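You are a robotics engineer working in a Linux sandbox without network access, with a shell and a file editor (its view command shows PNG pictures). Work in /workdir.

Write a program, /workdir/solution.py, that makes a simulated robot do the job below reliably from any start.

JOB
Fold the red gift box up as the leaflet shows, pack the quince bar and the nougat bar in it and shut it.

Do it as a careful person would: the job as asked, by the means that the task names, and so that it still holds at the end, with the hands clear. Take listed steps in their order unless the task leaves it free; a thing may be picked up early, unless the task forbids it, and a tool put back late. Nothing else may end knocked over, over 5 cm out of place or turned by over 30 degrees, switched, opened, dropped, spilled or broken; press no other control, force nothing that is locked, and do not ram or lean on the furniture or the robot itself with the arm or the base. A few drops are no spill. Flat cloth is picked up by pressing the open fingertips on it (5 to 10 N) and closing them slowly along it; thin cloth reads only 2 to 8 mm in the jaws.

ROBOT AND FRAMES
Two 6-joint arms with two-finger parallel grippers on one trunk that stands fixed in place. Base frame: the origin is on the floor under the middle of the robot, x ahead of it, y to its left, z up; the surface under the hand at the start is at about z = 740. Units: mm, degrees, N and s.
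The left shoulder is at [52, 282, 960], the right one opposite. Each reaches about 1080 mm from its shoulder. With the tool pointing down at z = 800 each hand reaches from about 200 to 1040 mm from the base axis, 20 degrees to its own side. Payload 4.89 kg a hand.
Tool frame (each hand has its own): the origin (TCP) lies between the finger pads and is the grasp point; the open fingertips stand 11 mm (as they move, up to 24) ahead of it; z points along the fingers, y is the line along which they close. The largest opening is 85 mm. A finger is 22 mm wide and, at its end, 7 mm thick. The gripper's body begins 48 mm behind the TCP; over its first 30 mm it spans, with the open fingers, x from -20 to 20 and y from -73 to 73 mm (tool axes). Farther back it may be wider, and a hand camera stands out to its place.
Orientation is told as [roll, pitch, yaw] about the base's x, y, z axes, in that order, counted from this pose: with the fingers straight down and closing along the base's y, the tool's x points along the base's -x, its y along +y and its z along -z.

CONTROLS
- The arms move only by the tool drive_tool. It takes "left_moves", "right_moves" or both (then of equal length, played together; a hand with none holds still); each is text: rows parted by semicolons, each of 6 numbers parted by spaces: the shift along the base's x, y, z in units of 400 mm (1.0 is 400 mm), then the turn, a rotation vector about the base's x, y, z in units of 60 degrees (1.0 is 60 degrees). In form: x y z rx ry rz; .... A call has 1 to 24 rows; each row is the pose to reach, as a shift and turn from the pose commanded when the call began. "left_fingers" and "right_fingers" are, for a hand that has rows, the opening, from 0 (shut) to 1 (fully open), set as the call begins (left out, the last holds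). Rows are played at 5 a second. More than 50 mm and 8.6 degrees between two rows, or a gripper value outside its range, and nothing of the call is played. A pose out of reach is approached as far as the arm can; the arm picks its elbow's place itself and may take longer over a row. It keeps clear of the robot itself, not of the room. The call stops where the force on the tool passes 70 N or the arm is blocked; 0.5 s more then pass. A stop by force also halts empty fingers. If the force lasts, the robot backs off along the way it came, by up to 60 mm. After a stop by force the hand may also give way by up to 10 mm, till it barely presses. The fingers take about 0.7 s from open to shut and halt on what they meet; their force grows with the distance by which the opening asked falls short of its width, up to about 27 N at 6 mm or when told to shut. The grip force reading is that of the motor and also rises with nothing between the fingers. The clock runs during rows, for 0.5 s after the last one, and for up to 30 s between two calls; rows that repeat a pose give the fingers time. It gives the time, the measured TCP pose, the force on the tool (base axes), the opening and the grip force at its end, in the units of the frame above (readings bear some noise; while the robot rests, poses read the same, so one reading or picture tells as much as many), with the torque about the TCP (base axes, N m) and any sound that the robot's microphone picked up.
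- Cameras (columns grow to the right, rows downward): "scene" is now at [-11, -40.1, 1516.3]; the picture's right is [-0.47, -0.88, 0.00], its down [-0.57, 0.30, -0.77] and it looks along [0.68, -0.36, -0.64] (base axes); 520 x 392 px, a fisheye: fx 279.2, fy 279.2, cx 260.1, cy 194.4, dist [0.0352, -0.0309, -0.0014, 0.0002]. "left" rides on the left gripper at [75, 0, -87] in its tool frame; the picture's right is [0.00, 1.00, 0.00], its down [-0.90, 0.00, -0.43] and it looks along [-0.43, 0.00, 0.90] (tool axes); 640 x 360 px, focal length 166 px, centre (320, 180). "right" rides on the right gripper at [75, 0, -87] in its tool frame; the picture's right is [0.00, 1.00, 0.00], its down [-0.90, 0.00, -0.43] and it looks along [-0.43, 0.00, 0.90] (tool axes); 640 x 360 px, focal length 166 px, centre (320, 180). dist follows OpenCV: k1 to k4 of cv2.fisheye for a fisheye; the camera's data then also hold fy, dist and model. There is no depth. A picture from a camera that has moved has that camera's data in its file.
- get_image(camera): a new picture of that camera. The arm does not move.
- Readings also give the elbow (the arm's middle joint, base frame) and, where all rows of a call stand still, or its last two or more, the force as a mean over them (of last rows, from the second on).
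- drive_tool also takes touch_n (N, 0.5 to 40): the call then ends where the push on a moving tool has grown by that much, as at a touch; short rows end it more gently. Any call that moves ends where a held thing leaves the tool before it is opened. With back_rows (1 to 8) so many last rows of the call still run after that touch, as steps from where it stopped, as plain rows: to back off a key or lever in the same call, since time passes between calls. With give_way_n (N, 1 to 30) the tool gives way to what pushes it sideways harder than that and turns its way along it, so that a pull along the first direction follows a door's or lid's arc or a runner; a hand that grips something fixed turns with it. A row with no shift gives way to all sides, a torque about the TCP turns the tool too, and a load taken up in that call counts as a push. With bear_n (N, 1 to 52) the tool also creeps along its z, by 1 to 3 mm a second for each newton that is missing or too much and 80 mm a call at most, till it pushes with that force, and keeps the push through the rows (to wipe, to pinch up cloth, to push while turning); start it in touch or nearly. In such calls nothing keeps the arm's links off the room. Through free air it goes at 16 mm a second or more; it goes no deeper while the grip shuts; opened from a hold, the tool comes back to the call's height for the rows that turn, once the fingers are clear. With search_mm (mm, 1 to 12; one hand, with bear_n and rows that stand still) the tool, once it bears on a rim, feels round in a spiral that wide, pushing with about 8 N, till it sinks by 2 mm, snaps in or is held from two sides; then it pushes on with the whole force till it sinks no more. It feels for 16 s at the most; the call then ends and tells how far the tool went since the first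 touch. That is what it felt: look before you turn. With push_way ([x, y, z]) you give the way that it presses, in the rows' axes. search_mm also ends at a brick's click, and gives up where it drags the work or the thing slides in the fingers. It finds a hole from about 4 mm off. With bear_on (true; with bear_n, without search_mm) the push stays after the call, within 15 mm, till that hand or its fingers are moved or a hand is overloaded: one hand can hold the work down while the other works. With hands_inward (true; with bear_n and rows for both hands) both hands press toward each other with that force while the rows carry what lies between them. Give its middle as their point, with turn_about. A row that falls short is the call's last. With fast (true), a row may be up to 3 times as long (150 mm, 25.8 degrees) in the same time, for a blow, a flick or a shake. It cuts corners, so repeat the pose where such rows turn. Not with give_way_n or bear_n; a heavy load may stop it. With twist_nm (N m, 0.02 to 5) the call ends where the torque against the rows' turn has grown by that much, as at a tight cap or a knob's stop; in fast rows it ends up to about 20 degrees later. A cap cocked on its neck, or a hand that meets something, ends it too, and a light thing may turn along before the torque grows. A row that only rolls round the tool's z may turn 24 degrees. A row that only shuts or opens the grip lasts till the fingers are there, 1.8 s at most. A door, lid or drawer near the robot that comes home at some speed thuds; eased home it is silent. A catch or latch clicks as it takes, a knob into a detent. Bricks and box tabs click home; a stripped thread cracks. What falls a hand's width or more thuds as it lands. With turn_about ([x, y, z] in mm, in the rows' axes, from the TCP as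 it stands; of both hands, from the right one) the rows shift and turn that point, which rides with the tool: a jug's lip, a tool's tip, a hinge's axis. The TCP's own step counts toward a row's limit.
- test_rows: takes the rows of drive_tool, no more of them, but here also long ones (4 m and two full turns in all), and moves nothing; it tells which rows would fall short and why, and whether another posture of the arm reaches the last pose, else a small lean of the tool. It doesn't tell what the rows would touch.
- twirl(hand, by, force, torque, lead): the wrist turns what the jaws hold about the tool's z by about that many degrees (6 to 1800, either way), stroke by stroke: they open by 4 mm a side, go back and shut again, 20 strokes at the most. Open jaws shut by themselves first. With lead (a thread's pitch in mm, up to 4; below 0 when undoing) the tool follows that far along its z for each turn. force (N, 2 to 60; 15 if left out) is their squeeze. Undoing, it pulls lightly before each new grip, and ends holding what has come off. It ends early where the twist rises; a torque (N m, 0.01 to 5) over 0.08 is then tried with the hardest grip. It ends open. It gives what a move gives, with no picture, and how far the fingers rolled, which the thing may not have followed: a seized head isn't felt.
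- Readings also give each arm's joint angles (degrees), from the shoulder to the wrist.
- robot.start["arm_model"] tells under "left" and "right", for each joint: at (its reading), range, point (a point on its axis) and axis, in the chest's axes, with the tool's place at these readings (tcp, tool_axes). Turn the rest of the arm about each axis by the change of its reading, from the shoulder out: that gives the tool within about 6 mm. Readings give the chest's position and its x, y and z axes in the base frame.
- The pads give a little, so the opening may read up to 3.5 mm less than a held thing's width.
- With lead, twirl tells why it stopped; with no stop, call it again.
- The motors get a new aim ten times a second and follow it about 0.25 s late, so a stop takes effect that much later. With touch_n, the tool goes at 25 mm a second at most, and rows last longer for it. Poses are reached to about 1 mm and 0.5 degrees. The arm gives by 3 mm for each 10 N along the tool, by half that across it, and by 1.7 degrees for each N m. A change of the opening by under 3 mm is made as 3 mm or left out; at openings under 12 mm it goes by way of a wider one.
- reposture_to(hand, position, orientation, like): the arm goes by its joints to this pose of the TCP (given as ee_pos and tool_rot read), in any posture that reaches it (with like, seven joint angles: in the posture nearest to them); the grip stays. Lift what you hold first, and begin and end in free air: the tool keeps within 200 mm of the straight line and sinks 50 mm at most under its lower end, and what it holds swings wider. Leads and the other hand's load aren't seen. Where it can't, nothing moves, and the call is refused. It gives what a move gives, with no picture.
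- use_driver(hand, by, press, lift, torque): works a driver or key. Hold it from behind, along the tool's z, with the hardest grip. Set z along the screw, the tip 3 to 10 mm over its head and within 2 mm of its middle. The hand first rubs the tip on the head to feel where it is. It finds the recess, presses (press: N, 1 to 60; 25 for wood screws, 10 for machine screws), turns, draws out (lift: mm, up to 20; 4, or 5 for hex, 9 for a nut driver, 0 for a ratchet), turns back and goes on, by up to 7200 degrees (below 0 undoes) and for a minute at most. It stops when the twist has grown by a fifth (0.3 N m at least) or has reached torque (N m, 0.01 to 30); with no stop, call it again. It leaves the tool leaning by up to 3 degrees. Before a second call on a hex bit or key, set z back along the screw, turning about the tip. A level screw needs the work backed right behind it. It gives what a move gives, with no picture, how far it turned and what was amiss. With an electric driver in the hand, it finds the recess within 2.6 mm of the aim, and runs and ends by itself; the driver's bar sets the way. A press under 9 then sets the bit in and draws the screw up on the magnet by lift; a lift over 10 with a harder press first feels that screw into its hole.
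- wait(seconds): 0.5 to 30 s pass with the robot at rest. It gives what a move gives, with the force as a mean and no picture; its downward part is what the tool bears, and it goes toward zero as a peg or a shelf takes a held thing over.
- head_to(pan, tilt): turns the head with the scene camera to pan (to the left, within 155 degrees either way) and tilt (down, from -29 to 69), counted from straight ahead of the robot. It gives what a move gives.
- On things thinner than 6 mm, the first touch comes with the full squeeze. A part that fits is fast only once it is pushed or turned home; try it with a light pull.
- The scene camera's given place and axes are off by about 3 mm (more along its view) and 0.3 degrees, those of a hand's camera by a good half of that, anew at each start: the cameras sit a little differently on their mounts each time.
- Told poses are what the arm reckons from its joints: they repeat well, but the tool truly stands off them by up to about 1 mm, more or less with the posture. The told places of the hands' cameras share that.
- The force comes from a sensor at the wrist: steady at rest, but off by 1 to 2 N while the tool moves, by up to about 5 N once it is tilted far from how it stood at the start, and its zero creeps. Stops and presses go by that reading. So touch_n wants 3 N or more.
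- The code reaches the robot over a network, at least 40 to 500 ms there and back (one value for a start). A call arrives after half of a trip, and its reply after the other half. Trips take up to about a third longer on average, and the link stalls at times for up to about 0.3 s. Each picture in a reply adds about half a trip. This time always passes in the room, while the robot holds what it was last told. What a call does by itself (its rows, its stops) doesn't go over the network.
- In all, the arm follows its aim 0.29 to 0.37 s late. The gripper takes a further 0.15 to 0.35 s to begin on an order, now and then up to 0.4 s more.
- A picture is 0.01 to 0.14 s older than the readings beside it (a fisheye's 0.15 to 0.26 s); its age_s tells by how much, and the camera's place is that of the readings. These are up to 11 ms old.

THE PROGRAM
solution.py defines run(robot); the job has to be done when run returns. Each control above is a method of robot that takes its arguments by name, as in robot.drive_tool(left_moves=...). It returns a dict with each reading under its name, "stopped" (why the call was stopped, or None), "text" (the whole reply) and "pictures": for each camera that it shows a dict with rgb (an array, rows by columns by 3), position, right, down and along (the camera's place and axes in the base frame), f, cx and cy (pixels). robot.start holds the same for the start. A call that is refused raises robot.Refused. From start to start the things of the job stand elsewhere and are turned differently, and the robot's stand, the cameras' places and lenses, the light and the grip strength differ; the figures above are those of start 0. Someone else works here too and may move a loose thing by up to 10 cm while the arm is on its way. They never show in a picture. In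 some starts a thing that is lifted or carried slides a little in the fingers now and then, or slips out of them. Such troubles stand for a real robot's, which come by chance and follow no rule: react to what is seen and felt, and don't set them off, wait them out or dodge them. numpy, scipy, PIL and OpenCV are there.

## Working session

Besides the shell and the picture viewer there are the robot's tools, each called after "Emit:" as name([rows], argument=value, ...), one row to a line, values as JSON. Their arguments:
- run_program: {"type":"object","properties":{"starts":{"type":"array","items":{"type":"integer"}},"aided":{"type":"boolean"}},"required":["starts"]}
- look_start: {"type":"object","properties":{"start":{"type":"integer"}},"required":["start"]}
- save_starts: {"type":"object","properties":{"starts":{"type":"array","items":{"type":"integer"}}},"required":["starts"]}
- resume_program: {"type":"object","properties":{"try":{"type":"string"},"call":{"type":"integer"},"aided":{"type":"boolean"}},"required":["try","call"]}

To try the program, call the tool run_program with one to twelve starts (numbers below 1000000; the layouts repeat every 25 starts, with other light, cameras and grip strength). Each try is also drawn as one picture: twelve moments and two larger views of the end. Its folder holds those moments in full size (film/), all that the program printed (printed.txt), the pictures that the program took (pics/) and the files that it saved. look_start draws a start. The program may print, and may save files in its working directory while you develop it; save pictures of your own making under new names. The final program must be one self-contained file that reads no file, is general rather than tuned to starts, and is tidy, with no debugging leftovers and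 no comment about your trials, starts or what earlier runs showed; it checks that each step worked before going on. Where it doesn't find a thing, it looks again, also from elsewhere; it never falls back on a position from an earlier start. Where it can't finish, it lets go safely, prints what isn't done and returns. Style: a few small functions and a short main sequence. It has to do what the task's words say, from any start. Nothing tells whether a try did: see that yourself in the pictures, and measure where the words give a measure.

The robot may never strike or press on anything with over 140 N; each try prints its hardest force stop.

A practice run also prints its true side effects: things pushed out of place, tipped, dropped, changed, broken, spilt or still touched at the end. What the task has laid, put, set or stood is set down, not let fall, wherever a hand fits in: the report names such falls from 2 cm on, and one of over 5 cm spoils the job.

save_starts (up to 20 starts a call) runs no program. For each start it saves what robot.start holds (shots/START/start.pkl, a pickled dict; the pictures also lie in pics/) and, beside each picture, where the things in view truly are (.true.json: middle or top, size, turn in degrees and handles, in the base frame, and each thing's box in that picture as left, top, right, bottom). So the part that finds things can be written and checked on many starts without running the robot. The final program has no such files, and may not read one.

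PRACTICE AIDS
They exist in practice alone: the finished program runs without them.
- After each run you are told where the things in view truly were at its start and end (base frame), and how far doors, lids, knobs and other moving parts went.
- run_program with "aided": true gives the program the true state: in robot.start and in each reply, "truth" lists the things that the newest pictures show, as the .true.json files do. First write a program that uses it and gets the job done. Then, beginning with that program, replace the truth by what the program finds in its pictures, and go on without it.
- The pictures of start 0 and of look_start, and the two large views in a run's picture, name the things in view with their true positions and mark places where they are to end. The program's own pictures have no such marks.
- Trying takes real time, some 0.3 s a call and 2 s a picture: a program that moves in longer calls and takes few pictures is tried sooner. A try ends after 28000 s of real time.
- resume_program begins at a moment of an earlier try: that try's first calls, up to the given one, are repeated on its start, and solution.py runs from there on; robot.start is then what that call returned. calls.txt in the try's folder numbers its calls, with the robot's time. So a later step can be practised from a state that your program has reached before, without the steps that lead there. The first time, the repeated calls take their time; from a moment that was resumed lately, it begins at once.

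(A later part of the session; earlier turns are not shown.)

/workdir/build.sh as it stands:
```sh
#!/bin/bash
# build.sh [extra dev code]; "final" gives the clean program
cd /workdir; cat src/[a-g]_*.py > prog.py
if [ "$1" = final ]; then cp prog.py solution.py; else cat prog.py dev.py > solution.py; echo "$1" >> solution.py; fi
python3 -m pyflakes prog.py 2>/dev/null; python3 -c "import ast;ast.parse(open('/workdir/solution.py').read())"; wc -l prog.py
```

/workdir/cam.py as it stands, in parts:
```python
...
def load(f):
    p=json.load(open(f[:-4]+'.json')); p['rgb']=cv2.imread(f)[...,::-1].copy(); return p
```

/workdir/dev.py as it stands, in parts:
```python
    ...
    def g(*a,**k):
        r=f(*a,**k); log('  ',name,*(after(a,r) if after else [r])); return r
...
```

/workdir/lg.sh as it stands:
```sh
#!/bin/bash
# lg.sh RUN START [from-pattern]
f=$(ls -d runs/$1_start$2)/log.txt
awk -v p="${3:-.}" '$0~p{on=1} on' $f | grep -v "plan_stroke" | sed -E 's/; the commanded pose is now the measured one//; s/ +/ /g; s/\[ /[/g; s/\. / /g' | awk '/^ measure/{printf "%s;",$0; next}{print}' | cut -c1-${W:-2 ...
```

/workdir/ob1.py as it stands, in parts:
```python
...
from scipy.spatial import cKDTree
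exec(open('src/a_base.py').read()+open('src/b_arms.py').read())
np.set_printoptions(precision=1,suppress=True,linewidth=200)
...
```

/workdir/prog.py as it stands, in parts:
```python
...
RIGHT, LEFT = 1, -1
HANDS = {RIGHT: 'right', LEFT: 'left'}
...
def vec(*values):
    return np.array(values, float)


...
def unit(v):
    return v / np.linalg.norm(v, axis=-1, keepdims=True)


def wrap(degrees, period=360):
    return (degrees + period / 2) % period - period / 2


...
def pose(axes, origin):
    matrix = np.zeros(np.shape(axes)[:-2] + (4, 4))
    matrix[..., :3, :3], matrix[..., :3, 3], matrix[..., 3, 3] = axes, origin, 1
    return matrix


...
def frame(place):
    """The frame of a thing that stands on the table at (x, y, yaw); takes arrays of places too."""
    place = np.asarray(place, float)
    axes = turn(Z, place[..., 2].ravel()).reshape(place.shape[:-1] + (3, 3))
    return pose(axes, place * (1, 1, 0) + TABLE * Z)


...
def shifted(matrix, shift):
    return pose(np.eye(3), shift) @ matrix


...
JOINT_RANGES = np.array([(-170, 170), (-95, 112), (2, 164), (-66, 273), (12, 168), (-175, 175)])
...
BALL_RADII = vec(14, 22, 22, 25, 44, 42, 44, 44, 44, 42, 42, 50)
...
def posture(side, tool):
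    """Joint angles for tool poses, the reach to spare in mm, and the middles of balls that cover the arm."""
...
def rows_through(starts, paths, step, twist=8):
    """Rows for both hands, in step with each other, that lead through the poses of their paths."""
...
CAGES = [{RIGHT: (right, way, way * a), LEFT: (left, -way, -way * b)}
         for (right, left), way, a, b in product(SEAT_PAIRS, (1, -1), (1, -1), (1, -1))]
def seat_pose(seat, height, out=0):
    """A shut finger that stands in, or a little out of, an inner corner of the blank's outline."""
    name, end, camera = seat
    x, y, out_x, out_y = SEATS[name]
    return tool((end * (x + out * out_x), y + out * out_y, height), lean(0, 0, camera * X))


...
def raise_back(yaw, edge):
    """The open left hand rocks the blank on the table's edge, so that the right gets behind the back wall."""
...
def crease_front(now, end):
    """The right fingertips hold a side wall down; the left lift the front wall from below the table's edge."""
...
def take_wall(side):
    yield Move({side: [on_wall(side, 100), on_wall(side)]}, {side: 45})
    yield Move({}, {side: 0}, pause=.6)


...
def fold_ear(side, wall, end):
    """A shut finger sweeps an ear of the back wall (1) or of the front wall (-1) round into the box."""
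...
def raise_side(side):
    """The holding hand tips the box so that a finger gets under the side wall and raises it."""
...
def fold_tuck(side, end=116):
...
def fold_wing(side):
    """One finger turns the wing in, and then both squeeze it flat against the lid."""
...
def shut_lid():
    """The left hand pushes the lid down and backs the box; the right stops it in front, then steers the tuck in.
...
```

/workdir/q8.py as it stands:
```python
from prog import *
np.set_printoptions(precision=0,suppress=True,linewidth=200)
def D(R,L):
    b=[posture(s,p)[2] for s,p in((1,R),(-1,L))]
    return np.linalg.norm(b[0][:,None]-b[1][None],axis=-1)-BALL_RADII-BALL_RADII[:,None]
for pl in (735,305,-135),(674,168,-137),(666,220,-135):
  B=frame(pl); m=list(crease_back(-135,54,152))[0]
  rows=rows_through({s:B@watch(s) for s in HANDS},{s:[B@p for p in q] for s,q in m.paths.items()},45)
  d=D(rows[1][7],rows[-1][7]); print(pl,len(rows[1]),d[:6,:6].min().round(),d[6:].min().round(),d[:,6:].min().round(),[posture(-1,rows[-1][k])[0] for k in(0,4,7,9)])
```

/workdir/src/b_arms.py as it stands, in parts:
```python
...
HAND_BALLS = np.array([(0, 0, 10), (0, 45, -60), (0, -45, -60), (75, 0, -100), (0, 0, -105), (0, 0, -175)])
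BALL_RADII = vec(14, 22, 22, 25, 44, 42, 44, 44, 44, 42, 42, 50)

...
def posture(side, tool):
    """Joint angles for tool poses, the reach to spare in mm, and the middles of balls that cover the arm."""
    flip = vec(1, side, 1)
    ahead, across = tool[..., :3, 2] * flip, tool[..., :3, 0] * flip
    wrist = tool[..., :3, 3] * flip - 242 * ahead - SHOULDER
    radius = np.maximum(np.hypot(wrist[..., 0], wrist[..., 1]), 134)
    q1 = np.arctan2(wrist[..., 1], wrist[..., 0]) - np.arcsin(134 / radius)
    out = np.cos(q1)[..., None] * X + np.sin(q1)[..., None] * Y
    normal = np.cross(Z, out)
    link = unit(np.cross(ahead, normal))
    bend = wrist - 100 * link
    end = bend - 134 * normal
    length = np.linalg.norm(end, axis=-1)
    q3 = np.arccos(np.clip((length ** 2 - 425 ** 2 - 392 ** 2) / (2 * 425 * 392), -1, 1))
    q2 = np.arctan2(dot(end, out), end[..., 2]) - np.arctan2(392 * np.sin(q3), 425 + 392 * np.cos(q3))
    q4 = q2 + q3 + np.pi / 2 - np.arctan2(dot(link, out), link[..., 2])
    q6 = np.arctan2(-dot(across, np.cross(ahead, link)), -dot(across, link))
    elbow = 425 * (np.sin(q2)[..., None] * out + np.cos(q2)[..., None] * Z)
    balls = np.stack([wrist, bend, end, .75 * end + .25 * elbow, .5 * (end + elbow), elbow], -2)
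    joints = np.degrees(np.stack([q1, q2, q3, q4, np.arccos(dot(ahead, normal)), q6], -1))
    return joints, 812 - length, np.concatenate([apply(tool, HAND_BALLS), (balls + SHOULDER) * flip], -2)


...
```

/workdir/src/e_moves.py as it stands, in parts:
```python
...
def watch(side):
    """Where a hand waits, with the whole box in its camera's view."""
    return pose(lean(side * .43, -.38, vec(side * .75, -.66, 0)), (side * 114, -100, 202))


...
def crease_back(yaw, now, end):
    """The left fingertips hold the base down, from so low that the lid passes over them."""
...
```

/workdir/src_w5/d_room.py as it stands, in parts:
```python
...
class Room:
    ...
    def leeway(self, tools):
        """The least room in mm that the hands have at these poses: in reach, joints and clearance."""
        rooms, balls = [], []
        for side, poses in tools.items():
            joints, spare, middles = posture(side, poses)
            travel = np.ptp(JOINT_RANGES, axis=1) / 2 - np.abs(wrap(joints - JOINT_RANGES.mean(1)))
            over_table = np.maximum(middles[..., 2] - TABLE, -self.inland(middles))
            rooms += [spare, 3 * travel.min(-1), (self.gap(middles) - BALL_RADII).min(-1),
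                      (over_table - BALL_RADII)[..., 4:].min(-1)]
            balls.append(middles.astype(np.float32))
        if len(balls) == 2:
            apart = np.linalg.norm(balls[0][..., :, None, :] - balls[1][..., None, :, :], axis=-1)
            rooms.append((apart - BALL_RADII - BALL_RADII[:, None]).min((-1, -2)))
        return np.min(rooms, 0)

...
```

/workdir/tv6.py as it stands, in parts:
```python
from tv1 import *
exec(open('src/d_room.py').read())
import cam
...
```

Emit:
resume_program(try="runs/031_start33", call=312, aided=true)

```text
start 33: the program crashed; ended at 603 s after 22 calls; force stops 0; side effects: gift box lid is still touched; picture: runs/037_start33/film.png
truly, at the start (base frame, mm): red gift box middle [692.0, 79.0, 741.0], turned -53.0 degrees; quince bar middle [536.0, -91.0, 757.0], turned 37.0 degrees; red gift box inside top [696.0, 82.0, 742.0], turned -53.0 degrees; nougat bar middle [489.0, -21.0, 756.0], turned 30.0 degrees; red gift box left lid wing middle [768.0, 267.0, 741.0], turned to 0.0 degrees (shut 90.0, open 0.0); red gift box left back ear middle [693.0, 221.0, 741.0], turned to 0.0 degrees (shut 90.0, open 0.0); red gift box left inner wall middle [582.0, 228.0, 741.0], turned to -0.0 degrees (shut 90.0, open 0.0); red gift box left wall top middle [601.0, 202.0, 741.0], turned to -0.0 degrees (shut 90.0, open 0.0); red gift box left outer wall middle [620.0, 176.0, 741.0], turned to -0.0 degrees (shut 90.0, open 0.0); red gift box right front ear middle [692.0, -62.0, 741.0], turned to -0.0 degrees (shut 90.0, open 0.0); red gift box lid middle [830.0, 181.0, 741.0], turned to 0.0 degrees (shut 90.0, open 0.0); red gift box back wall middle [762.0, 131.0, 741.0], turned to -0.0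 degrees (shut 90.0, open 0.0); red gift box tuck flap middle [895.0, 230.0, 741.0], turned to -0.0 degrees (shut 90.0, open 0.0); sweets board middle [512.0, -56.0, 744.0], turned 34.0 degrees; red gift box right inner wall middle [803.0, -69.0, 741.0], turned to 0.0 degrees (shut 90.0, open 0.0); red gift box right wall top middle [784.0, -44.0, 741.0], turned to 0.0 degrees (shut 90.0, open 0.0)
truly, at the end (base frame, mm): red gift box middle [657.0, 168.0, 741.0], turned -87.0 degrees; quince bar middle [659.0, 195.0, 751.0], turned 2.0 degrees; red gift box inside top [661.0, 168.0, 742.0], turned -87.0 degrees; nougat bar middle [662.0, 138.0, 750.0], turned 3.0 degrees; red gift box lid middle [671.0, 169.0, 838.0], turned to 46.4 degrees (shut 90.0, open 0.0); red gift box back wall middle [712.0, 171.0, 771.0], turned to 91.3 degrees (shut 90.0, open 0.0); red gift box tuck flap middle [605.0, 165.0, 867.0], turned to 58.6 degrees (shut 90.0, open 0.0); red gift box right lid wing middle [659.0, 86.0, 822.0], turned to 90.9 degrees (shut 90.0, open 0.0); red gift box left lid wing middle [650.0, 251.0, 822.0], turned to 87.9 degrees (shut 90.0, open 0.0); red gift box right wall top middle [662.0, 79.0, 801.0], turned to 89.7 degrees (shut 90.0, open 0.0); red gift box left wall top middle [652.0, 257.0, 801.0], turned to 89.6 degrees (shut 90.0, open 0.0); red gift box right inner wall middle [662.0, 82.0, 772.0], turned to 90.1 degrees (shut 90.0, open 0.0); red gift box left inner wall middle [652.0, 254.0, 772.0], turned to 90.1 degrees (shut 90.0, open 0.0); red gift box front wall middle [601.0, 165.0, 771.0], turned to 90.6 degrees (shut 90.0, open 0.0); red gift box right outer wall middle [662.0, 77.0, 771.0], turned to 89.6 degrees (shut 90.0,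 open 0.0); red gift box left outer wall middle [652.0, 259.0, 771.0], turned to 89.6 degrees (shut 90.0, open 0.0)
truly, parts that move: red gift box left lid wing turns from 90 (shut) to 0 (open) degrees: 0 at the start, 0 to 90.3 on the way, 87.9 at the end; red gift box left back ear turns from 90 (shut) to 0 (open) degrees: 0 at the start, 0 to 0 on the way, 0 at the end; red gift box left inner wall turns from 90 (shut) to 0 (open) degrees: -0 at the start, -0 to 90.2 on the way, 90.1 at the end; red gift box left wall top turns from 90 (shut) to 0 (open) degrees: -0 at the start, -0 to 89.7 on the way, 89.6 at the end; red gift box left outer wall turns from 90 (shut) to 0 (open) degrees: -0 at the start, -0 to 89.6 on the way, 89.6 at the end; red gift box right front ear turns from 90 (shut) to 0 (open) degrees: -0 at the start, -0 to -0 on the way, -0 at the end; red gift box lid turns from 90 (shut) to 0 (open) degrees: 0 at the start, -2.8 to 46.7 on the way, 46.4 at the end; red gift box back wall turns from 90 (shut) to 0 (open) degrees: -0 at the start, -0 to 91.3 on the way, 91.3 at the end
Traceback (most recent call last):
  File "solution.py", line 1336, in run
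    filmed(job,shut_lid(),'scene')
    ~~~~~~^^^^^^^^^^^^^^^^^^^^^^^^
  File "solution.py", line 1326, in filmed
    job.play([m]); job.arms.pictures(*cams); t=true_place()
    ~~~~~~~~^^^^^
  File "solution.py", line 883, in play
    self.arms.play(moves, frame(self.place))
    ~~~~~~~~~~~~~~^^^^^^^^^^^^^^^^^^^^^^^^^^
  File "solution.py", line 254, in play
    self.go({s: [base @ p for p in path] for s, path in move.paths.items()}, *move[1:])
    ~~~~~~~^^^^^^^^^^^^^^^^^^^^^^^^^^^^^^^^^^^^^^^^^^^^^^^^^^^^^^^^^^^^^^^^^^^^^^^^^^^^
  File "solution.py", line 261, in go
    done = self.send({s: rows[s][:20] for s in HANDS}, grip)
  File "solution.py", line 1308, in send2
    try: return _send2(self,rows,grip)
                ~~~~~~^^^^^^^^^^^^^^^^
  File "solution.py", line 1273, in send
    try: return _send(self,rows,grip)
                ~~~~~^^^^^^^^^^^^^^^^
  File "solution.py", line 286, in send
    raise Trouble(stopped or 'a pose was out of reach')
<run_path>.Trouble: a pose was out of reach
```

```bash
cd /workdir && W=260 ./lg.sh 037 33; python3 q8.py
```

```text
 plan_bench [663.6 166.9 -85.1] 30
  t578 L [1 -0 -2.] 2.1 R [0 0 0.] 54.9 bw=90 fw=90 liw=90 llw=90 low=90 lwt=90 riw=90 rlw=91 row=90 rwt=90 tf=59
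  t579 L [1 -1 -2.] 2.1 R [1 -0 0.] 84.9 
 t579 at [666 167 -85.] moved 3 q0.27 err [0 3.1 0.1] bw=90 fw=90 liw=90 llw=90 low=90 lwt=90 riw=90 rlw=91 row=90 rwt=90 tf=59
  t582 L [1 -1 -2.] 44.7 R [0 -0 1.] 84.9 llw=86 l=-3
  t585 L [2 -1 -1.] 44.7 R [0 -0 -0.] 84.9 
  t586 L [2 -1 -1.] 84.9 R [1 -0 0.] 84.9 
 t586 at [667 168 -87.] moved 6 q0.37 err [-0 1.5 -0.6] fw=90 liw=90 llw=86 low=90 lwt=90 riw=90 rlw=91 row=90 rwt=90 tf=59
  t592 L [-1 -1 -0.] 84.9 R [1 -1 0.] 50.1 
 F [0 -1.5 0.6] bw=90 fw=90 liw=90 llw=86 low=90 lwt=90 riw=90 rlw=91 row=90 rwt=90 tf=59
  t596 L [-2 -0 -2.] 84.9 R [1 2 -1.] 50.1 
 F [0 -1.5 0.6] 
  t597 L [-2 -0 -2.] 84.9 R [1 1 -1.] 50.1 
 F [0 -1.5 -0.4] 
  t599 L [-2 0 -0.] 84.9 R [1 1 -1.] 50.1 bw=91 llw=87 l=38
 F [0 -1.5 -0.4] bw=91 llw=87 l=38
  t601 L [-2 -0 1.] 85.2 R [1 2 -1.] 50.1 fw=91 llw=88 l=47
 F [-0.4 -9.5 -0.4] fw=91 llw=88 l=47
 >> 603.2 right hand out of reach, approached as far as the arm can: row 8 (row 8: the arm would meet the other arm; short by 13.0 mm and 0.0 degrees)
  t603 L [-2 0 1.] 85.2 R [2 1 -1.] 50.1 l=46
(735, 305, -135) 10 45.0 192.0 75.0 [array([ -24.,   31.,   85.,  103.,   58., -116.]), array([-25.,  31., 113., 151.,  37., -87.]), array([-21.,  48., 123., 213.,  33., -42.]), array([-21.,  57., 120., 220.,  33., -42.])]
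(674, 168, -137) 10 45.0 204.0 75.0 [array([ -14.,   23.,   99.,  115.,   56., -107.]), array([-13.,  29., 123., 171.,  40., -71.]), array([ -6.,  49., 127., 231.,  43., -28.]), array([ -6.,  60., 124., 237.,  43., -28.])]
(666, 220, -135) 10 45.0 204.0 75.0 [array([ -19.,   22.,  101.,  113.,   57., -111.]), array([-19.,  26., 126., 167.,  38., -77.]), array([-13.,  49., 132., 231.,  39., -33.]), array([-13.,  59., 128., 238.,  39., -33.])]
```

```bash
cd /workdir && cat > q9.py <<'E'
from prog import *
np.set_printoptions(precision=0,suppress=True,linewidth=200)
def D(R,L):
    b=[posture(s,p)[2] for s,p in((1,R),(-1,L))]
    return np.linalg.norm(b[0][:,None]-b[1][None],axis=-1)-BALL_RADII-BALL_RADII[:,None],b
B=frame((667,168,-87)); m=list(shut_lid())
rows=rows_through({LEFT:B@m[4].paths[LEFT][-1],RIGHT:B@m[4].paths[RIGHT][-1]},{s:[B@p for p in q] for s,q in m[5].paths.items()},20)
print(len(rows[1]))
for k in 6,7:
    d,b=D(rows[1][k],rows[-1][k]); print(d.min(),np.unravel_index(d.argmin(),d.shape))
print(d); print(b[0]); print(b[1])
E
python3 q9.py; tail -5 runs/037_start33/calls.txt | cut -c1-300; python3 - <<'E'
import pickle
s=pickle.load(open('/workdir/shots/0/start.pkl','rb')); print(s['arm_model']['left'])
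E
```

```text
10
126.4649230558573 (np.int64(0), np.int64(2))
113.10574627820355 (np.int64(0), np.int64(2))
[[118. 181. 113. 183. 154. 214. 271. 243. 294. 260. 253. 316.]
 [182. 239. 163. 216. 203. 252. 303. 256. 290. 236. 204. 233.]
 [182. 239. 163. 241. 203. 252. 303. 259. 325. 281. 259. 291.]
 [236. 303. 233. 298. 274. 329. 381. 336. 382. 326. 286. 275.]
 [200. 255. 174. 240. 214. 260. 306. 252. 303. 244. 205. 212.]
 [271. 324. 240. 302. 278. 317. 358. 292. 342. 273. 218. 183.]
 [336. 386. 301. 361. 337. 372. 408. 335. 383. 307. 240. 166.]
 [357. 417. 338. 409. 378. 421. 464. 402. 459. 391. 331. 261.]
 [297. 348. 273. 357. 307. 346. 387. 334. 419. 368. 332. 317.]
 [389. 433. 356. 439. 386. 416. 449. 386. 477. 422. 379. 342.]
 [482. 521. 443. 524. 469. 493. 518. 450. 543. 486. 439. 384.]
 [664. 697. 617. 695. 639. 653. 668. 594. 688. 630. 578. 502.]]
[[ 561.  162.  877.]
 [ 505.  205.  922.]
 [ 509.  115.  922.]
 [ 428.  155.  890.]
 [ 473.  158.  951.]
 [ 419.  155.  996.]
 [ 368.  152. 1039.]
 [ 318.   93.  976.]
 [ 420.    7.  976.]
 [ 378.  -44. 1048.]
 [ 335.  -94. 1121.]
 [ 250. -195. 1266.]]
[[ 694.  169.  819.]
 [ 774.  174.  841.]
 [ 707.  170.  901.]
 [ 764.  248.  901.]
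 [ 771.  173.  905.]
 [ 818.  176.  957.]
 [ 862.  178. 1006.]
 [ 788.  188. 1073.]
 [ 806.  321. 1073.]
 [ 712.  333. 1096.]
 [ 617.  346. 1119.]
 [ 428.  371. 1166.]]
330 599.3 s drive_tool
331 599.3 s get_image
332 600.8 s drive_tool
333 600.9 s get_image
334 603.2 s drive_tool
{'at': [3.52, 11.45, 0.0, 99.96, 111.38, 89.98, 3.51], 'range': [[-170.0, 170.0], [-95.0, 112.0], [0.0, 0.0], [2.0, 164.0], [-66.0, 273.0], [-170.0, 170.0], [-175.0, 175.0]], 'point': [[60.0, 420.0, 0.0], [51.5, 282.3, 0.0], [51.5, 282.3, 0.0], [143.8, 407.8, 416.5], [508.1, 385.4, 273.4], [500.2, 258.6, 273.4], [600.0, 252.4, 173.3]], 'axis': [[0.0, 0.0, -1.0], [0.0615, 0.9981, 0.0], [0.0, 0.0, 0.0], [0.0615, 0.9981, 0.0], [-0.0615, -0.9981, 0.0], [0.9981, -0.0615, -0.0006], [0.0007, 0.0003, 1.0]], 'slides': [False, False, False, False, False, False, False], 'tcp': [599.9, 252.4, 31.3], 'tool_axes': [[-1.0, 0.0003, 0.0007], [0.0003, 1.0, -0.0003], [-0.0007, -0.0003, -1.0]]}
```

```bash
cd /workdir && python3 - <<'E'
p='src/b_arms.py'; s=open(p).read()
s=s.replace("BALL_RADII = vec(14, 22, 22, 25, 44, 42, 44, 44, 44, 42, 42, 50)","BALL_RADII = vec(14, 22, 22, 25, 44, 42, 44, 44, 44, 42, 42, 50, 60, 60, 60, 60)")
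s=s.replace("""    balls = np.stack([wrist, bend, end, .75 * end + .25 * elbow, .5 * (end + elbow), elbow], -2)
""","""    upper_arm = [share * elbow + 138 * normal for share in (1, .75, .5, .25)]
    balls = np.stack([wrist, bend, end, .75 * end + .25 * elbow, .5 * (end + elbow), elbow, *upper_arm], -2)
""")
open(p,'w').write(s)
E
./build.sh; cat >> q9.py <<'E'
for pl in (735,305,-135),(674,168,-137),(666,220,-135):
  B=frame(pl); m=list(crease_back(-135,54,152))[0]
  rows=rows_through({s:B@watch(s) for s in HANDS},{s:[B@p for p in q] for s,q in m.paths.items()},45)
  for k in 6,7,8,9:
    d,b=D(rows[1][k],rows[-1][k]); print(pl,k,d[:,6:].min(),d[6:].min(),np.unravel_index(d[6:].argmin(),d[6:].shape),np.unravel_index(d[:,6:].argmin(),d[:,6:].shape))
E
sed -i '/^print(d); print/d' q9.py; python3 q9.py
```

```text
1222 prog.py
10
21.235383427345297 (np.int64(6), np.int64(13))
26.58792316108159 (np.int64(6), np.int64(13))
(735, 305, -135) 6 83.32695534469775 83.32695534469775 (np.int64(0), np.int64(13)) (np.int64(6), np.int64(7))
(735, 305, -135) 7 58.13767755236745 58.13767755236745 (np.int64(0), np.int64(13)) (np.int64(6), np.int64(7))
(735, 305, -135) 8 44.17628318397951 44.17628318397951 (np.int64(0), np.int64(12)) (np.int64(6), np.int64(6))
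(735, 305, -135) 9 36.77850156905461 36.77850156905461 (np.int64(0), np.int64(12)) (np.int64(6), np.int64(6))
(674, 168, -137) 6 86.89987833395594 92.86022116300032 (np.int64(0), np.int64(13)) (np.int64(1), np.int64(0))
(674, 168, -137) 7 68.83569136422011 68.83569136422011 (np.int64(0), np.int64(13)) (np.int64(6), np.int64(7))
(674, 168, -137) 8 61.91210528714424 61.91210528714424 (np.int64(0), np.int64(13)) (np.int64(6), np.int64(7))
(674, 168, -137) 9 60.42002908234872 60.42002908234872 (np.int64(0), np.int64(13)) (np.int64(6), np.int64(7))
(666, 220, -135) 6 74.95571618706973 74.95571618706973 (np.int64(0), np.int64(13)) (np.int64(6), np.int64(7))
(666, 220, -135) 7 50.90789703191186 50.90789703191186 (np.int64(0), np.int64(13)) (np.int64(6), np.int64(7))
(666, 220, -135) 8 46.345850476943866 46.345850476943866 (np.int64(0), np.int64(13)) (np.int64(6), np.int64(7))
(666, 220, -135) 9 47.94699545121486 47.94699545121486 (np.int64(0), np.int64(13)) (np.int64(6), np.int64(7))
```

```bash
cd /workdir && cat > probe_gen.py <<'E'
from prog import *
import pickle
rng=np.random.default_rng(1)
def stops_of(moves):
    stops=[{s:watch(s) for s in HANDS}]
    for move in moves:
        for i in range(max(map(len,move.paths.values()),default=0)):
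            stops.append({**stops[-1],**{s:path[min(i,len(path)-1)] for s,path in move.paths.items()}})
    return stops
sets=[stops_of(m) for m in (raise_back(-110,pose(np.eye(3),-60*Y)),crease_back(-110,50,152),crease_front(0,140),shut_lid(),
 *([*take_wall(-s),*fold_ear(s,1,152),*fold_ear(s,-1,145),*raise_side(s),*fold_wing(s)] for s in HANDS),[*take_wall(1),*fold_tuck(-1)])]
def gap(R,L):
    a,b=posture(1,R),posture(-1,L)
    d=np.linalg.norm(a[2][...,:,None,:]-b[2][...,None,:,:],axis=-1)-BALL_RADII-BALL_RADII[:,None]
    ok=np.ones(d.shape[:-2],bool)
    for q,sp,_ in a,b: ok&=(sp>10)&((np.ptp(JOINT_RANGES,axis=1)/2-np.abs(wrap(q-JOINT_RANGES.mean(1)))).min(-1)>4)
    return d,ok
out=[]
while len(out)<260:
    if rng.random()<.25:
        c=CAGES[rng.integers(len(CAGES))]; st={s:seat_pose(c[s],20) for s in HANDS}; yaw=rng.uniform(-180,180)
    else:
        S=sets[rng.integers(len(sets))]; st=S[rng.integers(len(S))]; yaw=rng.uniform(-145,-45)
    B=frame((rng.uniform(560,780),rng.uniform(-250,330),yaw)); R,L=B@st[1],B@st[-1]
    way_=unit(vec(rng.normal(0,.6),1,rng.normal(0,.3))); t=np.arange(-200,200,2.)
    Rs=np.array([shifted(R,way_*k/2) for k in t]); Ls=np.array([shifted(L,-way_*k/2) for k in t])
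    d,ok=gap(Rs,Ls); g=d.min((1,2))
    if g[0]<100 or g.min()>-15: continue
    i0=np.argmax(g<95); i1=np.argmax(g<-15)
    if not ok[:i1+1].all() or i1-i0>110: continue
    pair=np.unravel_index(d[i1].argmin(),d[i1].shape)
    if max(pair)<6 and rng.random()<.9: continue
    idx=np.linspace(i0,i1,16).astype(int)
    out.append((Rs[idx],Ls[idx],Rs[0],Ls[0]))
pickle.dump(out,open('probe.pkl','wb'))
E
python3 probe_gen.py && ./build.sh "
def run(robot):
    arms=Arms(robot); res=[]
    for Rs,Ls,R0,L0 in pickle.load(open('/workdir/probe.pkl','rb')):
        order={}
        for s,P,P0 in (1,Rs,R0),(-1,Ls,L0):
            told=arms.told[s]; poses=np.concatenate([between(s,told,shifted(P0,(0,-s*100,0)),np.linspace(0,1,8)[1:]),P0[None],P])
            turns = Rotation.from_matrix(poses[:, :3, :3] @ told[:3, :3].T).as_rotvec(degrees=True)
            table = np.hstack([(poses[:, :3, 3] - told[:3, 3]) / 400, turns / 60])
            order[HANDS[s] + '_moves'] = ';'.join(' '.join(f'{v:.5f}' for v in row) for row in table)
        try: r=robot.test_rows(**order); res.append(r['text'])
        except robot.Refused as e: res.append('REFUSED %s'%e)
        pickle.dump(res,open('res.pkl','wb'))
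"
```

```text
1222 prog.py
```

Emit:
run_program(starts=[0], aided=true)

```text
start 0: the program ran to its end; ended at 43 s after 260 calls; force stops 0; side effects: none; picture: runs/038_start0/film.png
truly, at the start (base frame, mm): red gift box middle [759.0, 97.0, 741.0], turned -157.0 degrees; quince bar middle [460.0, -170.0, 757.0], turned -148.0 degrees; red gift box inside top [761.0, 94.0, 742.0], turned -157.0 degrees; nougat bar middle [501.0, -243.0, 756.0], turned -155.0 degrees; red gift box right front ear middle [622.0, 130.0, 741.0], turned to -0.0 degrees (shut 90.0, open 0.0); red gift box front wall middle [725.0, 176.0, 741.0], turned to 0.0 degrees (shut 90.0, open 0.0); sweets board middle [480.0, -206.0, 744.0], turned -151.0 degrees; red gift box right outer wall middle [648.0, 50.0, 741.0], turned to -0.0 degrees (shut 90.0, open 0.0); red gift box right wall top middle [619.0, 37.0, 741.0], turned to 0.0 degrees (shut 90.0, open 0.0); red gift box right inner wall middle [589.0, 24.0, 741.0], turned to 0.0 degrees (shut 90.0, open 0.0); red gift box left front ear middle [830.0, 220.0, 741.0], turned to -0.0 degrees (shut 90.0, open 0.0); red gift box right lid wing middle [731.0, -102.0, 741.0], turned to 0.0 degrees (shut 90.0, open 0.0); red gift box left outer wall middle [870.0, 145.0, 741.0], turned to -0.0 degrees (shut 90.0, open 0.0); red gift box right back ear middle [689.0, -25.0, 741.0], turned to 0.0 degrees (shut 90.0, open 0.0); red gift box back wall middle [793.0, 18.0, 741.0], turned to -0.0 degrees (shut 90.0, open 0.0); red gift box left wall top middle [900.0, 158.0, 741.0], turned to 0.0 degrees (shut 90.0, open 0.0)
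truly, at the end (base frame, mm): red gift box middle [759.0, 97.0, 741.0], turned -157.0 degrees; quince bar middle [460.0, -170.0, 757.0], turned -148.0 degrees; red gift box inside top [761.0, 94.0, 742.0], turned -157.0 degrees; nougat bar middle [501.0, -243.0, 756.0], turned -155.0 degrees; red gift box right front ear middle [622.0, 130.0, 741.0], turned to -0.0 degrees (shut 90.0, open 0.0); red gift box front wall middle [725.0, 176.0, 741.0], turned to 0.0 degrees (shut 90.0, open 0.0); sweets board middle [480.0, -206.0, 744.0], turned -151.0 degrees; red gift box right outer wall middle [648.0, 50.0, 741.0], turned to -0.0 degrees (shut 90.0, open 0.0); red gift box right wall top middle [619.0, 37.0, 741.0], turned to 0.0 degrees (shut 90.0, open 0.0); red gift box right inner wall middle [589.0, 24.0, 741.0], turned to 0.0 degrees (shut 90.0, open 0.0); red gift box left front ear middle [830.0, 220.0, 741.0], turned to -0.0 degrees (shut 90.0, open 0.0); red gift box right lid wing middle [731.0, -102.0, 741.0], turned to 0.0 degrees (shut 90.0, open 0.0); red gift box left outer wall middle [870.0, 145.0, 741.0], turned to -0.0 degrees (shut 90.0, open 0.0); red gift box right back ear middle [689.0, -25.0, 741.0], turned to 0.0 degrees (shut 90.0, open 0.0); red gift box back wall middle [793.0, 18.0, 741.0], turned to -0.0 degrees (shut 90.0, open 0.0); red gift box left wall top middle [900.0, 158.0, 741.0], turned to 0.0 degrees (shut 90.0, open 0.0)
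truly, parts that move: red gift box right front ear turns from 90 (shut) to 0 (open) degrees: -0 at the start, -0 to -0 on the way, -0 at the end; red gift box front wall turns from 90 (shut) to 0 (open) degrees: 0 at the start, 0 to 0 on the way, 0 at the end; red gift box right outer wall turns from 90 (shut) to 0 (open) degrees: -0 at the start, -0 to -0 on the way, -0 at the end; red gift box right wall top turns from 90 (shut) to 0 (open) degrees: 0 at the start, 0 to 0 on the way, 0 at the end; red gift box right inner wall turns from 90 (shut) to 0 (open) degrees: 0 at the start, 0 to 0 on the way, 0 at the end; red gift box left front ear turns from 90 (shut) to 0 (open) degrees: -0 at the start, -0 to -0 on the way, -0 at the end; red gift box right lid wing turns from 90 (shut) to 0 (open) degrees: 0 at the start, 0 to 0 on the way, 0 at the end; red gift box left outer wall turns from 90 (shut) to 0 (open) degrees: -0 at the start, -0 to -0 on the way, -0 at the end
```

```bash
cd /workdir && python3 - <<'E'
import pickle
r=pickle.load(open('runs/038_start0/res.pkl','rb'))
for t in r[:6]: print(t[:700]); print('--')
E
```

```text
every row is in reach
--
right hand would fall short: row 16 (row 16: the arm would meet the other arm; short by 5.0 mm and 0.0 degrees; another posture of the arm reaches the last pose)
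--
left hand would fall short: row 16 (row 16: the arm would meet the other arm; short by 3.0 mm and 0.0 degrees; another posture of the arm reaches the last pose)
--
left hand would fall short: row 19, 20 (row 19: the arm would meet the other arm; short by 8.0 mm and 0.0 degrees; another posture of the arm reaches the last pose)
right hand would fall short: row 18, 19 (row 18: the arm would meet the other arm; short by 6.0 mm and 0.0 degrees; no clear posture reaches the last pose from here; it does with the tool turned by [15.0, 1.0, 0.0] degrees about the base axes)
--
every row is in reach
--
left hand would fall short: row 19 (row 19: the arm would meet the other arm; short by 5.0 mm and 0.0 degrees; another posture of the arm reaches the last pose)
--
```

```bash
cd /workdir && cat > probe_an.py <<'E'
from prog import *
import pickle,re
np.set_printoptions(precision=0,suppress=True,linewidth=200)
P=pickle.load(open('probe.pkl','rb')); R=pickle.load(open('runs/038_start0/res.pkl','rb'))
def gap(R,L):
    a,b=posture(1,R),posture(-1,L)
    return np.linalg.norm(a[2][...,:,None,:]-b[2][...,None,:,:],axis=-1)-BALL_RADII-BALL_RADII[:,None]
data=[]; none=[]; other=0
for (Rs,Ls,_,_),t in zip(P,R):
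    m=re.findall(r'(\w+) hand would fall short: row [\d, ]+\(row (\d+): ([^;]*); short by ([\d.]+)',t)
    d=gap(Rs,Ls)
    if not m: none.append((Rs,Ls)); continue
    m=sorted(m,key=lambda x:int(x[1]))[0]; k=int(m[1])-9
    if 'other arm' not in m[2] or k<1: other+=1; continue
    data.append((Rs[k-1],Ls[k-1],Rs[k],Ls[k],m[0],np.unravel_index(d[k].argmin(),d[k].shape),d[k].min()))
if __name__=='__main__':
  print(len(data),len(none),other)
  from collections import defaultdict
  G=defaultdict(list)
  for x in data: G[tuple(sorted(map(int,x[5])))].append(round(x[6]))
  for k in sorted(G): print(k,sorted(G[k]))
  N=defaultdict(int)
  for Rs,Ls in none: d=gap(Rs[-1],Ls[-1]); N[tuple(sorted(map(int,np.unravel_index(d.argmin(),d.shape))))]+=1
  print(dict(N))
E
python3 probe_an.py
```

```text
49 198 13
(0, 3) [3]
(0, 4) [-15, -15, -10]
(0, 5) [15]
(1, 2) [-14]
(1, 4) [-16]
(2, 3) [-7]
(2, 4) [-16]
(3, 5) [-15]
(3, 6) [-6]
(4, 7) [5, 6, 7, 7, 9, 13]
(5, 7) [-6]
(5, 12) [20]
(6, 7) [-8, -4, 4, 11]
(6, 10) [15, 15, 15, 20]
(6, 12) [22, 23, 27, 31, 43, 45, 47, 50, 50, 56, 63]
(6, 13) [23, 31, 45, 46]
(6, 14) [-1]
(7, 12) [22, 23, 24, 26, 27]
(7, 13) [23]
{(6, 9): 4, (7, 8): 4, (0, 4): 10, (4, 7): 12, (2, 2): 13, (5, 7): 4, (1, 1): 7, (6, 7): 11, (0, 0): 1, (0, 5): 3, (6, 10): 5, (6, 12): 29, (1, 4): 11, (1, 2): 19, (3, 4): 8, (2, 4): 10, (0, 6): 5, (7, 12): 4, (6, 13): 8, (0, 1): 8, (2, 7): 1, (4, 4): 7, (3, 6): 2, (0, 2): 2, (0, 3): 1, (1, 3): 2, (6, 6): 1, (2, 3): 3, (5, 13): 1, (8, 10): 1, (1, 6): 1}
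```

```bash
cd /workdir && cat > probe_an2.py <<'E'
from probe_an import *
def info(R,L,pair):
    b={0:posture(1,R)[2],1:posture(-1,L)[2]}; w=0 if pair[0]<pair[1] else 1; A,B=b[w],b[1-w]
    n=unit(B[12]-B[11]); e=unit(B[12]-B[13]); th=np.cross(n,e); F=np.array([n,e,th])
    ahead=unit(A[0]-A[6]); link=unit(A[6]-A[7])
    return 'RL'[w],F@(A[6]-B[12]),'ahead',10*F@ahead,'link',10*F@link
for x in data:
    if tuple(sorted(x[5])) in((6,12),(6,13)): print('ref',round(x[6]),x[4],*info(x[2],x[3],x[5]))
for Rs,Ls in none[:140]:
    d=gap(Rs[-1],Ls[-1]); p=np.unravel_index(d.argmin(),d.shape)
    if tuple(sorted(p)) in((6,12),(6,13)): print('none',round(d.min()),*info(Rs[-1],Ls[-1],p))
E
python3 probe_an2.py
```

```text
ref 45 right L [ 51. -69. 135.] ahead [ 0. -5.  9.] link [-9.  3.  2.]
ref 43 left R [147.  -9.  -2.] ahead [  0.   0. -10.] link [-7.  7.  0.]
ref 27 right R [  33.   73. -104.] ahead [ 0. -4. -9.] link [-7.  6. -3.]
ref 45 right R [123.   1. -84.] ahead [ -2.  -2. -10.] link [-7.  7. -0.]
ref 50 right R [122.  -6. -93.] ahead [ -1.  -2. -10.] link [-6.  8. -0.]
ref 22 right R [ 94.  50. -66.] ahead [-3. -1. -9.] link [-6.  8.  1.]
ref 56 right R [141. -37. -65.] ahead [  0.  -1. -10.] link [-6.  8. -1.]
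ref 23 left R [ 124. -105.  -30.] ahead [  1.  -2. -10.] link [-5.  8. -2.]
ref 23 left L [ 33.  52. 111.] ahead [ 0. -4.  9.] link [-9.  4.  2.]
ref 47 right R [114.   9. -99.] ahead [ -1.  -2. -10.] link [-8.  5.  0.]
ref 31 left R [   5.   42. -129.] ahead [ 0. -4. -9.] link [-9.  4. -2.]
ref 46 left R [  44.  -68. -138.] ahead [-0.  4. -9.] link [-9.  4.  2.]
ref 50 left L [131. -10.  80.] ahead [-0. -2. 10.] link [-6.  8.  1.]
ref 63 right R [149. -42. -63.] ahead [ 3. -2. -9.] link [-4.  9. -3.]
ref 31 left R [ 128. -109.  -41.] ahead [ 2. -3. -9.] link [-5.  8. -3.]
none -15 R [ 58.  59. -33.] ahead [ -2.   0. -10.] link [-8.  5.  2.]
none -16 L [61. 20. 61.] ahead [-1. -1. 10.] link [-6.  8.  1.]
none -16 R [  1. -44. -77.] ahead [-0. -3. -9.] link [-8.  5. -2.]
none -15 R [ 72. -64. -29.] ahead [  0.  -2. -10.] link [-8.  6. -1.]
none -16 R [ -6. -75. -82.] ahead [-0. -4. -9.] link [-9.  4. -2.]
none -16 R [ 43.  23. -73.] ahead [  1.  -1. -10.] link [-6.  8. -1.]
none -16 R [ 62. -41. -47.] ahead [-0. -4. -9.] link [-9.  4. -2.]
none -16 L [ 83. -81.  15.] ahead [-0. -1. 10.] link [-8.  7.  0.]
none -16 R [-30.  15. -82.] ahead [ 0. -3. -9.] link [-8.  5. -2.]
none -16 L [26. 58. 61.] ahead [ 0. -2. 10.] link [-7.  6.  2.]
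none -15 L [-18.  23.  84.] ahead [ 0. -4.  9.] link [-9.  4.  2.]
none -15 R [ 44.  75. -19.] ahead [ -0.   1. -10.] link [-7.  7.  1.]
none -15 L [ 19. -19.  84.] ahead [ 0. -4.  9.] link [-9.  4.  2.]
none -15 L [20. 85. 16.] ahead [ 0. -2. 10.] link [-9.  5.  1.]
none -15 R [ 57.  -0. -68.] ahead [-0. -4. -9.] link [-8.  5. -2.]
none -17 R [87. -5.  4.] ahead [-3. -0. -9.] link [-8.  6.  2.]
none -16 R [ 24. -64. -73.] ahead [-3.  4. -9.] link [-8.  4.  4.]
none -16 R [ 87.   3. -15.] ahead [  1.   0. -10.] link [-7.  8. -1.]
none -16 R [  73. -101.  -50.] ahead [-2. -2. -9.] link [-9.  5.  1.]
none -16 L [85. 10. 19.] ahead [-1. -1. 10.] link [-6.  8.  0.]
none -15 R [ 40. -18. -77.] ahead [  1.  -2. -10.] link [-7.  7. -2.]
none -16 R [ 16. -19. -84.] ahead [ 0. -3. -9.] link [-9.  4. -1.]
none -15 L [49. 28. 68.] ahead [-0. -3. 10.] link [-10.   3.   1.]
none -16 R [ 36.  55. -58.] ahead [ -0.  -3. -10.] link [-8.  6. -2.]
none -15 L [ 88.   3. -13.] ahead [-1.  0. 10.] link [-7.  7. -1.]
```

```bash
cd /workdir && python3 - <<'E'
p='src/b_arms.py'; s=open(p).read()
s=s.replace("BALL_RADII = vec(14, 22, 22, 25, 44, 42, 44, 44, 44, 42, 42, 50, 60, 60, 60, 60)","BALL_RADII = vec(14, 22, 22, 25, 44, 42, 44, 44, 44, 42, 42, 50, 104, 60, 60)\nBALL_MARGINS = 9 * (np.arange(len(BALL_RADII)) > 4)")
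s=s.replace("for share in (1, .75, .5, .25)]","for share in (.92, .6, .35)]")
open(p,'w').write(s)
p='src/d_room.py'; s=open(p).read()
s=s.replace("""            rooms.append((apart - BALL_RADII - BALL_RADII[:, None]).min((-1, -2)))""","""            radii = BALL_RADII + BALL_MARGINS
            rooms.append((apart - radii - radii[:, None]).min((-1, -2)))""")
open(p,'w').write(s)
E
./build.sh; sed -i 's/-BALL_RADII-BALL_RADII\[:,None\]/-(BALL_RADII+BALL_MARGINS)-(BALL_RADII+BALL_MARGINS)[:,None]/' probe_an.py q9.py tp1.py; python3 probe_an.py | head -24; python3 q9.py | cut -c1-70; python3 tp1.py
```

```text
1224 prog.py
49 198 13
(0, 3) [3]
(0, 4) [-15, -15]
(0, 5) [6]
(2, 3) [-7]
(3, 5) [-24, -17]
(3, 6) [-15, -12]
(4, 7) [-4, -3, -2, -2, 0, 4]
(5, 7) [-24, -21]
(5, 12) [-22]
(6, 7) [-26, -22, -15, -14, -7]
(6, 10) [-3]
(6, 12) [-24, -22, -20, -17, -17, -17, -17, -13, -12, -11, -10, -10, -9, -4]
(6, 13) [-14]
(7, 12) [-36, -34, -34, -34, -28, -26, -26, -26, -24, -24]
{(6, 9): 4, (7, 8): 4, (0, 4): 9, (4, 7): 11, (2, 2): 13, (5, 7): 6, (1, 1): 6, (6, 7): 11, (0, 0): 1, (0, 5): 3, (6, 10): 5, (6, 12): 33, (1, 4): 11, (1, 2): 19, (3, 4): 8, (2, 4): 10, (0, 6): 5, (7, 12): 8, (0, 1): 8, (2, 7): 1, (4, 4): 6, (3, 6): 2, (0, 2): 2, (0, 3): 1, (4, 5): 1, (1, 3): 2, (6, 6): 1, (2, 3): 2, (5, 13): 1, (2, 5): 1, (3, 5): 1, (8, 10): 1, (1, 6): 1}
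10
-24.6726375917018 (np.int64(6), np.int64(12))
-25.376320171939597 (np.int64(6), np.int64(12))
(735, 305, -135) 6 21.84702016853626 21.84702016853626 (np.int64(0), n
(735, 305, -135) 7 -11.467895050107984 -11.467895050107984 (np.int64(0
(735, 305, -135) 8 -25.183285460109687 -25.183285460109687 (np.int64(0
(735, 305, -135) 9 -32.348465586235676 -32.348465586235676 (np.int64(0
(674, 168, -137) 6 35.878383038598486 35.878383038598486 (np.int64(0),
(674, 168, -137) 7 3.9519151231362457 3.9519151231362457 (np.int64(0),
(674, 168, -137) 8 -4.734097324683006 -4.734097324683006 (np.int64(0),
(674, 168, -137) 9 -6.619665519733076 -6.619665519733076 (np.int64(0),
(666, 220, -135) 6 27.831457980260666 27.831457980260666 (np.int64(0),
(666, 220, -135) 7 -1.92313316814014 -1.92313316814014 (np.int64(0), n
(666, 220, -135) 8 -7.214029127746329 -7.214029127746329 (np.int64(0),
(666, 220, -135) 9 -5.355332460249031 -5.355332460249031 (np.int64(0),
0 [ 759.   97. -157.] st [ 603.  107. -135.] (11, 'pair5-12', 12) -> [ 661.  105. -143.] w+1f+1 28 -> [ 603.  107. -135.] w+1w+1 57 0.6
1 [731. 124. -25.] st [ 619.  179. -135.] (10, 'pair6-12', 11) -> [755. 121. -31.] f+1w+1 6 -> [687. 153. -85.] f+1w+1 27 -> [ 619.  179. -135.] w+1w+1 34 1.2
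2 [ 707.   56. -102.] st [ 616.  112. -135.] (10, 'pair5-12', 12) -> [ 616.  112. -135.] w+1w+1 57 0.3
3 [ 691.   93. -160.] st [ 625.  118. -135.] (9, 'pair6-12', 11) -> [ 625.  118. -135.] w+1w+1 25 0.3
4 [ 801.  239. -172.] st [ 671.  236. -134.] (-7, 'pair6-12', 11) -> [ 723.  237. -146.] w+1f-1 24 -> [ 671.  236. -134.] w+1w+1 12 0.5
5 [775. 216. -46.] st [664. 129. -90.] (-6, 'rjoint2', 14) -> [656. 187. -74.] f+1w+1 13 -> [664. 129. -90.] w+1w+1 10 0.6
6 [681. -30. -64.] st [ 614.   33. -135.] (14, 'rgap2', 13) -> [ 614.   33. -135.] w+1w+1 55 0.3
7 [ 769.  100. -149.] st [ 700.  120. -135.] (7, 'pair6-12', 12) -> [ 721.  139. -155.] w+1f+1 27 -> [ 700.  120. -135.] w+1w+1 18 0.5
8 [692.  79. -53.] st [ 664.  225. -135.] (-5, 'pair6-12', 11) -> [ 704.  202. -103.] f+1w+1 32 -> [ 664.  225. -135.] w+1w+1 52 0.7
9 [820. 145. -12.] st [ 676.  236. -135.] (-10, 'pair6-12', 11) -> [749. 133. -31.] f+1l+1 5 -> [ 680.  243. -100.] f+1l+1 7 -> [ 676.  236. -135.] w+1w+1 40 0.8
10 [ 775.  -39. -139.] st [ 664.   84. -135.] (11, 'pair6-12', 12) -> [ 688.   49. -140.] w+1f+1 24 -> [ 664.   84. -135.] w+1w+1 22 0.6
11 [ 703.  223. -128.] st [ 614.  244. -135.] (3, 'rgap0', 13) -> [ 614.  244. -135.] w+1w+1 36 0.3
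12 [ 773.   22. -134.] st [ 685.  109. -135.] (8, 'pair6-12', 12) -> [ 713.   84. -144.] w+1f+1 26 -> [ 685.  109. -135.] w+1w+1 10 0.6
13 [ 764.   14. -177.] st [ 622.  119. -135.] (10, 'pair5-12', 12) -> [ 667.   74. -156.] w-1w+1 17 -> [ 622.  119. -135.] w+1w+1 34 0.6
14 [780. 149.  63.] st [ 620.  191. -135.] (10, 'ljoint2', 19) -> [794. 153. 129.] w+1f+1 45 -> [712. 181. 172.] w+1w+1 27 -> [ 620.  191. -135.] w+1w-1 34 1.5
15 [ 726.  197. -105.] st [ 620.  185. -135.] (10, 'pair6-12', 11) -> [ 620.  185. -135.] w+1w+1 42 0.3
16 [664. 102. -21.] st [ 621.  189. -135.] (9, 'pair6-12', 11) -> [691.  57. -39.] f+1w+1 21 -> [654. 125. -89.] f-1w+1 34 -> [ 621.  189. -135.] w+1w+1 27 0.9
17 [ 747.  171. -156.] st [ 612.  255. -135.] (2, 'pair6-12', 24) -> [ 696.  201. -147.] w+1f+1 58 -> [ 612.  255. -135.] w+1w+1 57 0.6
18 [ 803.  122. -137.] st [ 666.  161. -135.] (-1, 'pair6-12', 11) -> [ 731.  158. -138.] w+1f+1 19 -> [ 666.  161. -135.] w+1w+1 25 0.6
19 [722. 109. 150.] st [ 614.  172. -135.] (10, 'ljoint2', 19) -> [ 614.  172. -135.] w+1w-1 27 0.3
20 [ 724.  121. -117.] st [ 634.  190. -135.] (6, 'pair6-12', 11) -> [ 676.  172. -132.] w+1w+1 50 -> [ 634.  190. -135.] w+1w+1 57 0.8
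21 [ 698.   91. -123.] st [ 619.  176. -135.] (10, 'pair6-12', 11) -> [ 619.  176. -135.] w+1w+1 55 0.3
22 [ 790.   65. -139.] st [ 659.  146. -135.] (2, 'pair6-12', 11) -> [ 721.  147. -141.] w+1f+1 30 -> [ 659.  146. -135.] w+1w+1 28 0.5
23 [ 743.  113. -158.] st [ 616.  174. -135.] (10, 'ljoint2', 19) -> [ 696.  132. -148.] w+1f+1 71 -> [ 616.  174. -135.] w+1w+1 41 0.6
24 [778.  44. -23.] st [ 649.  140. -135.] (3, 'rgap0', 13) -> [713. 115. -84.] f-1w+1 19 -> [ 649.  140. -135.] w+1w+1 27 0.6
```

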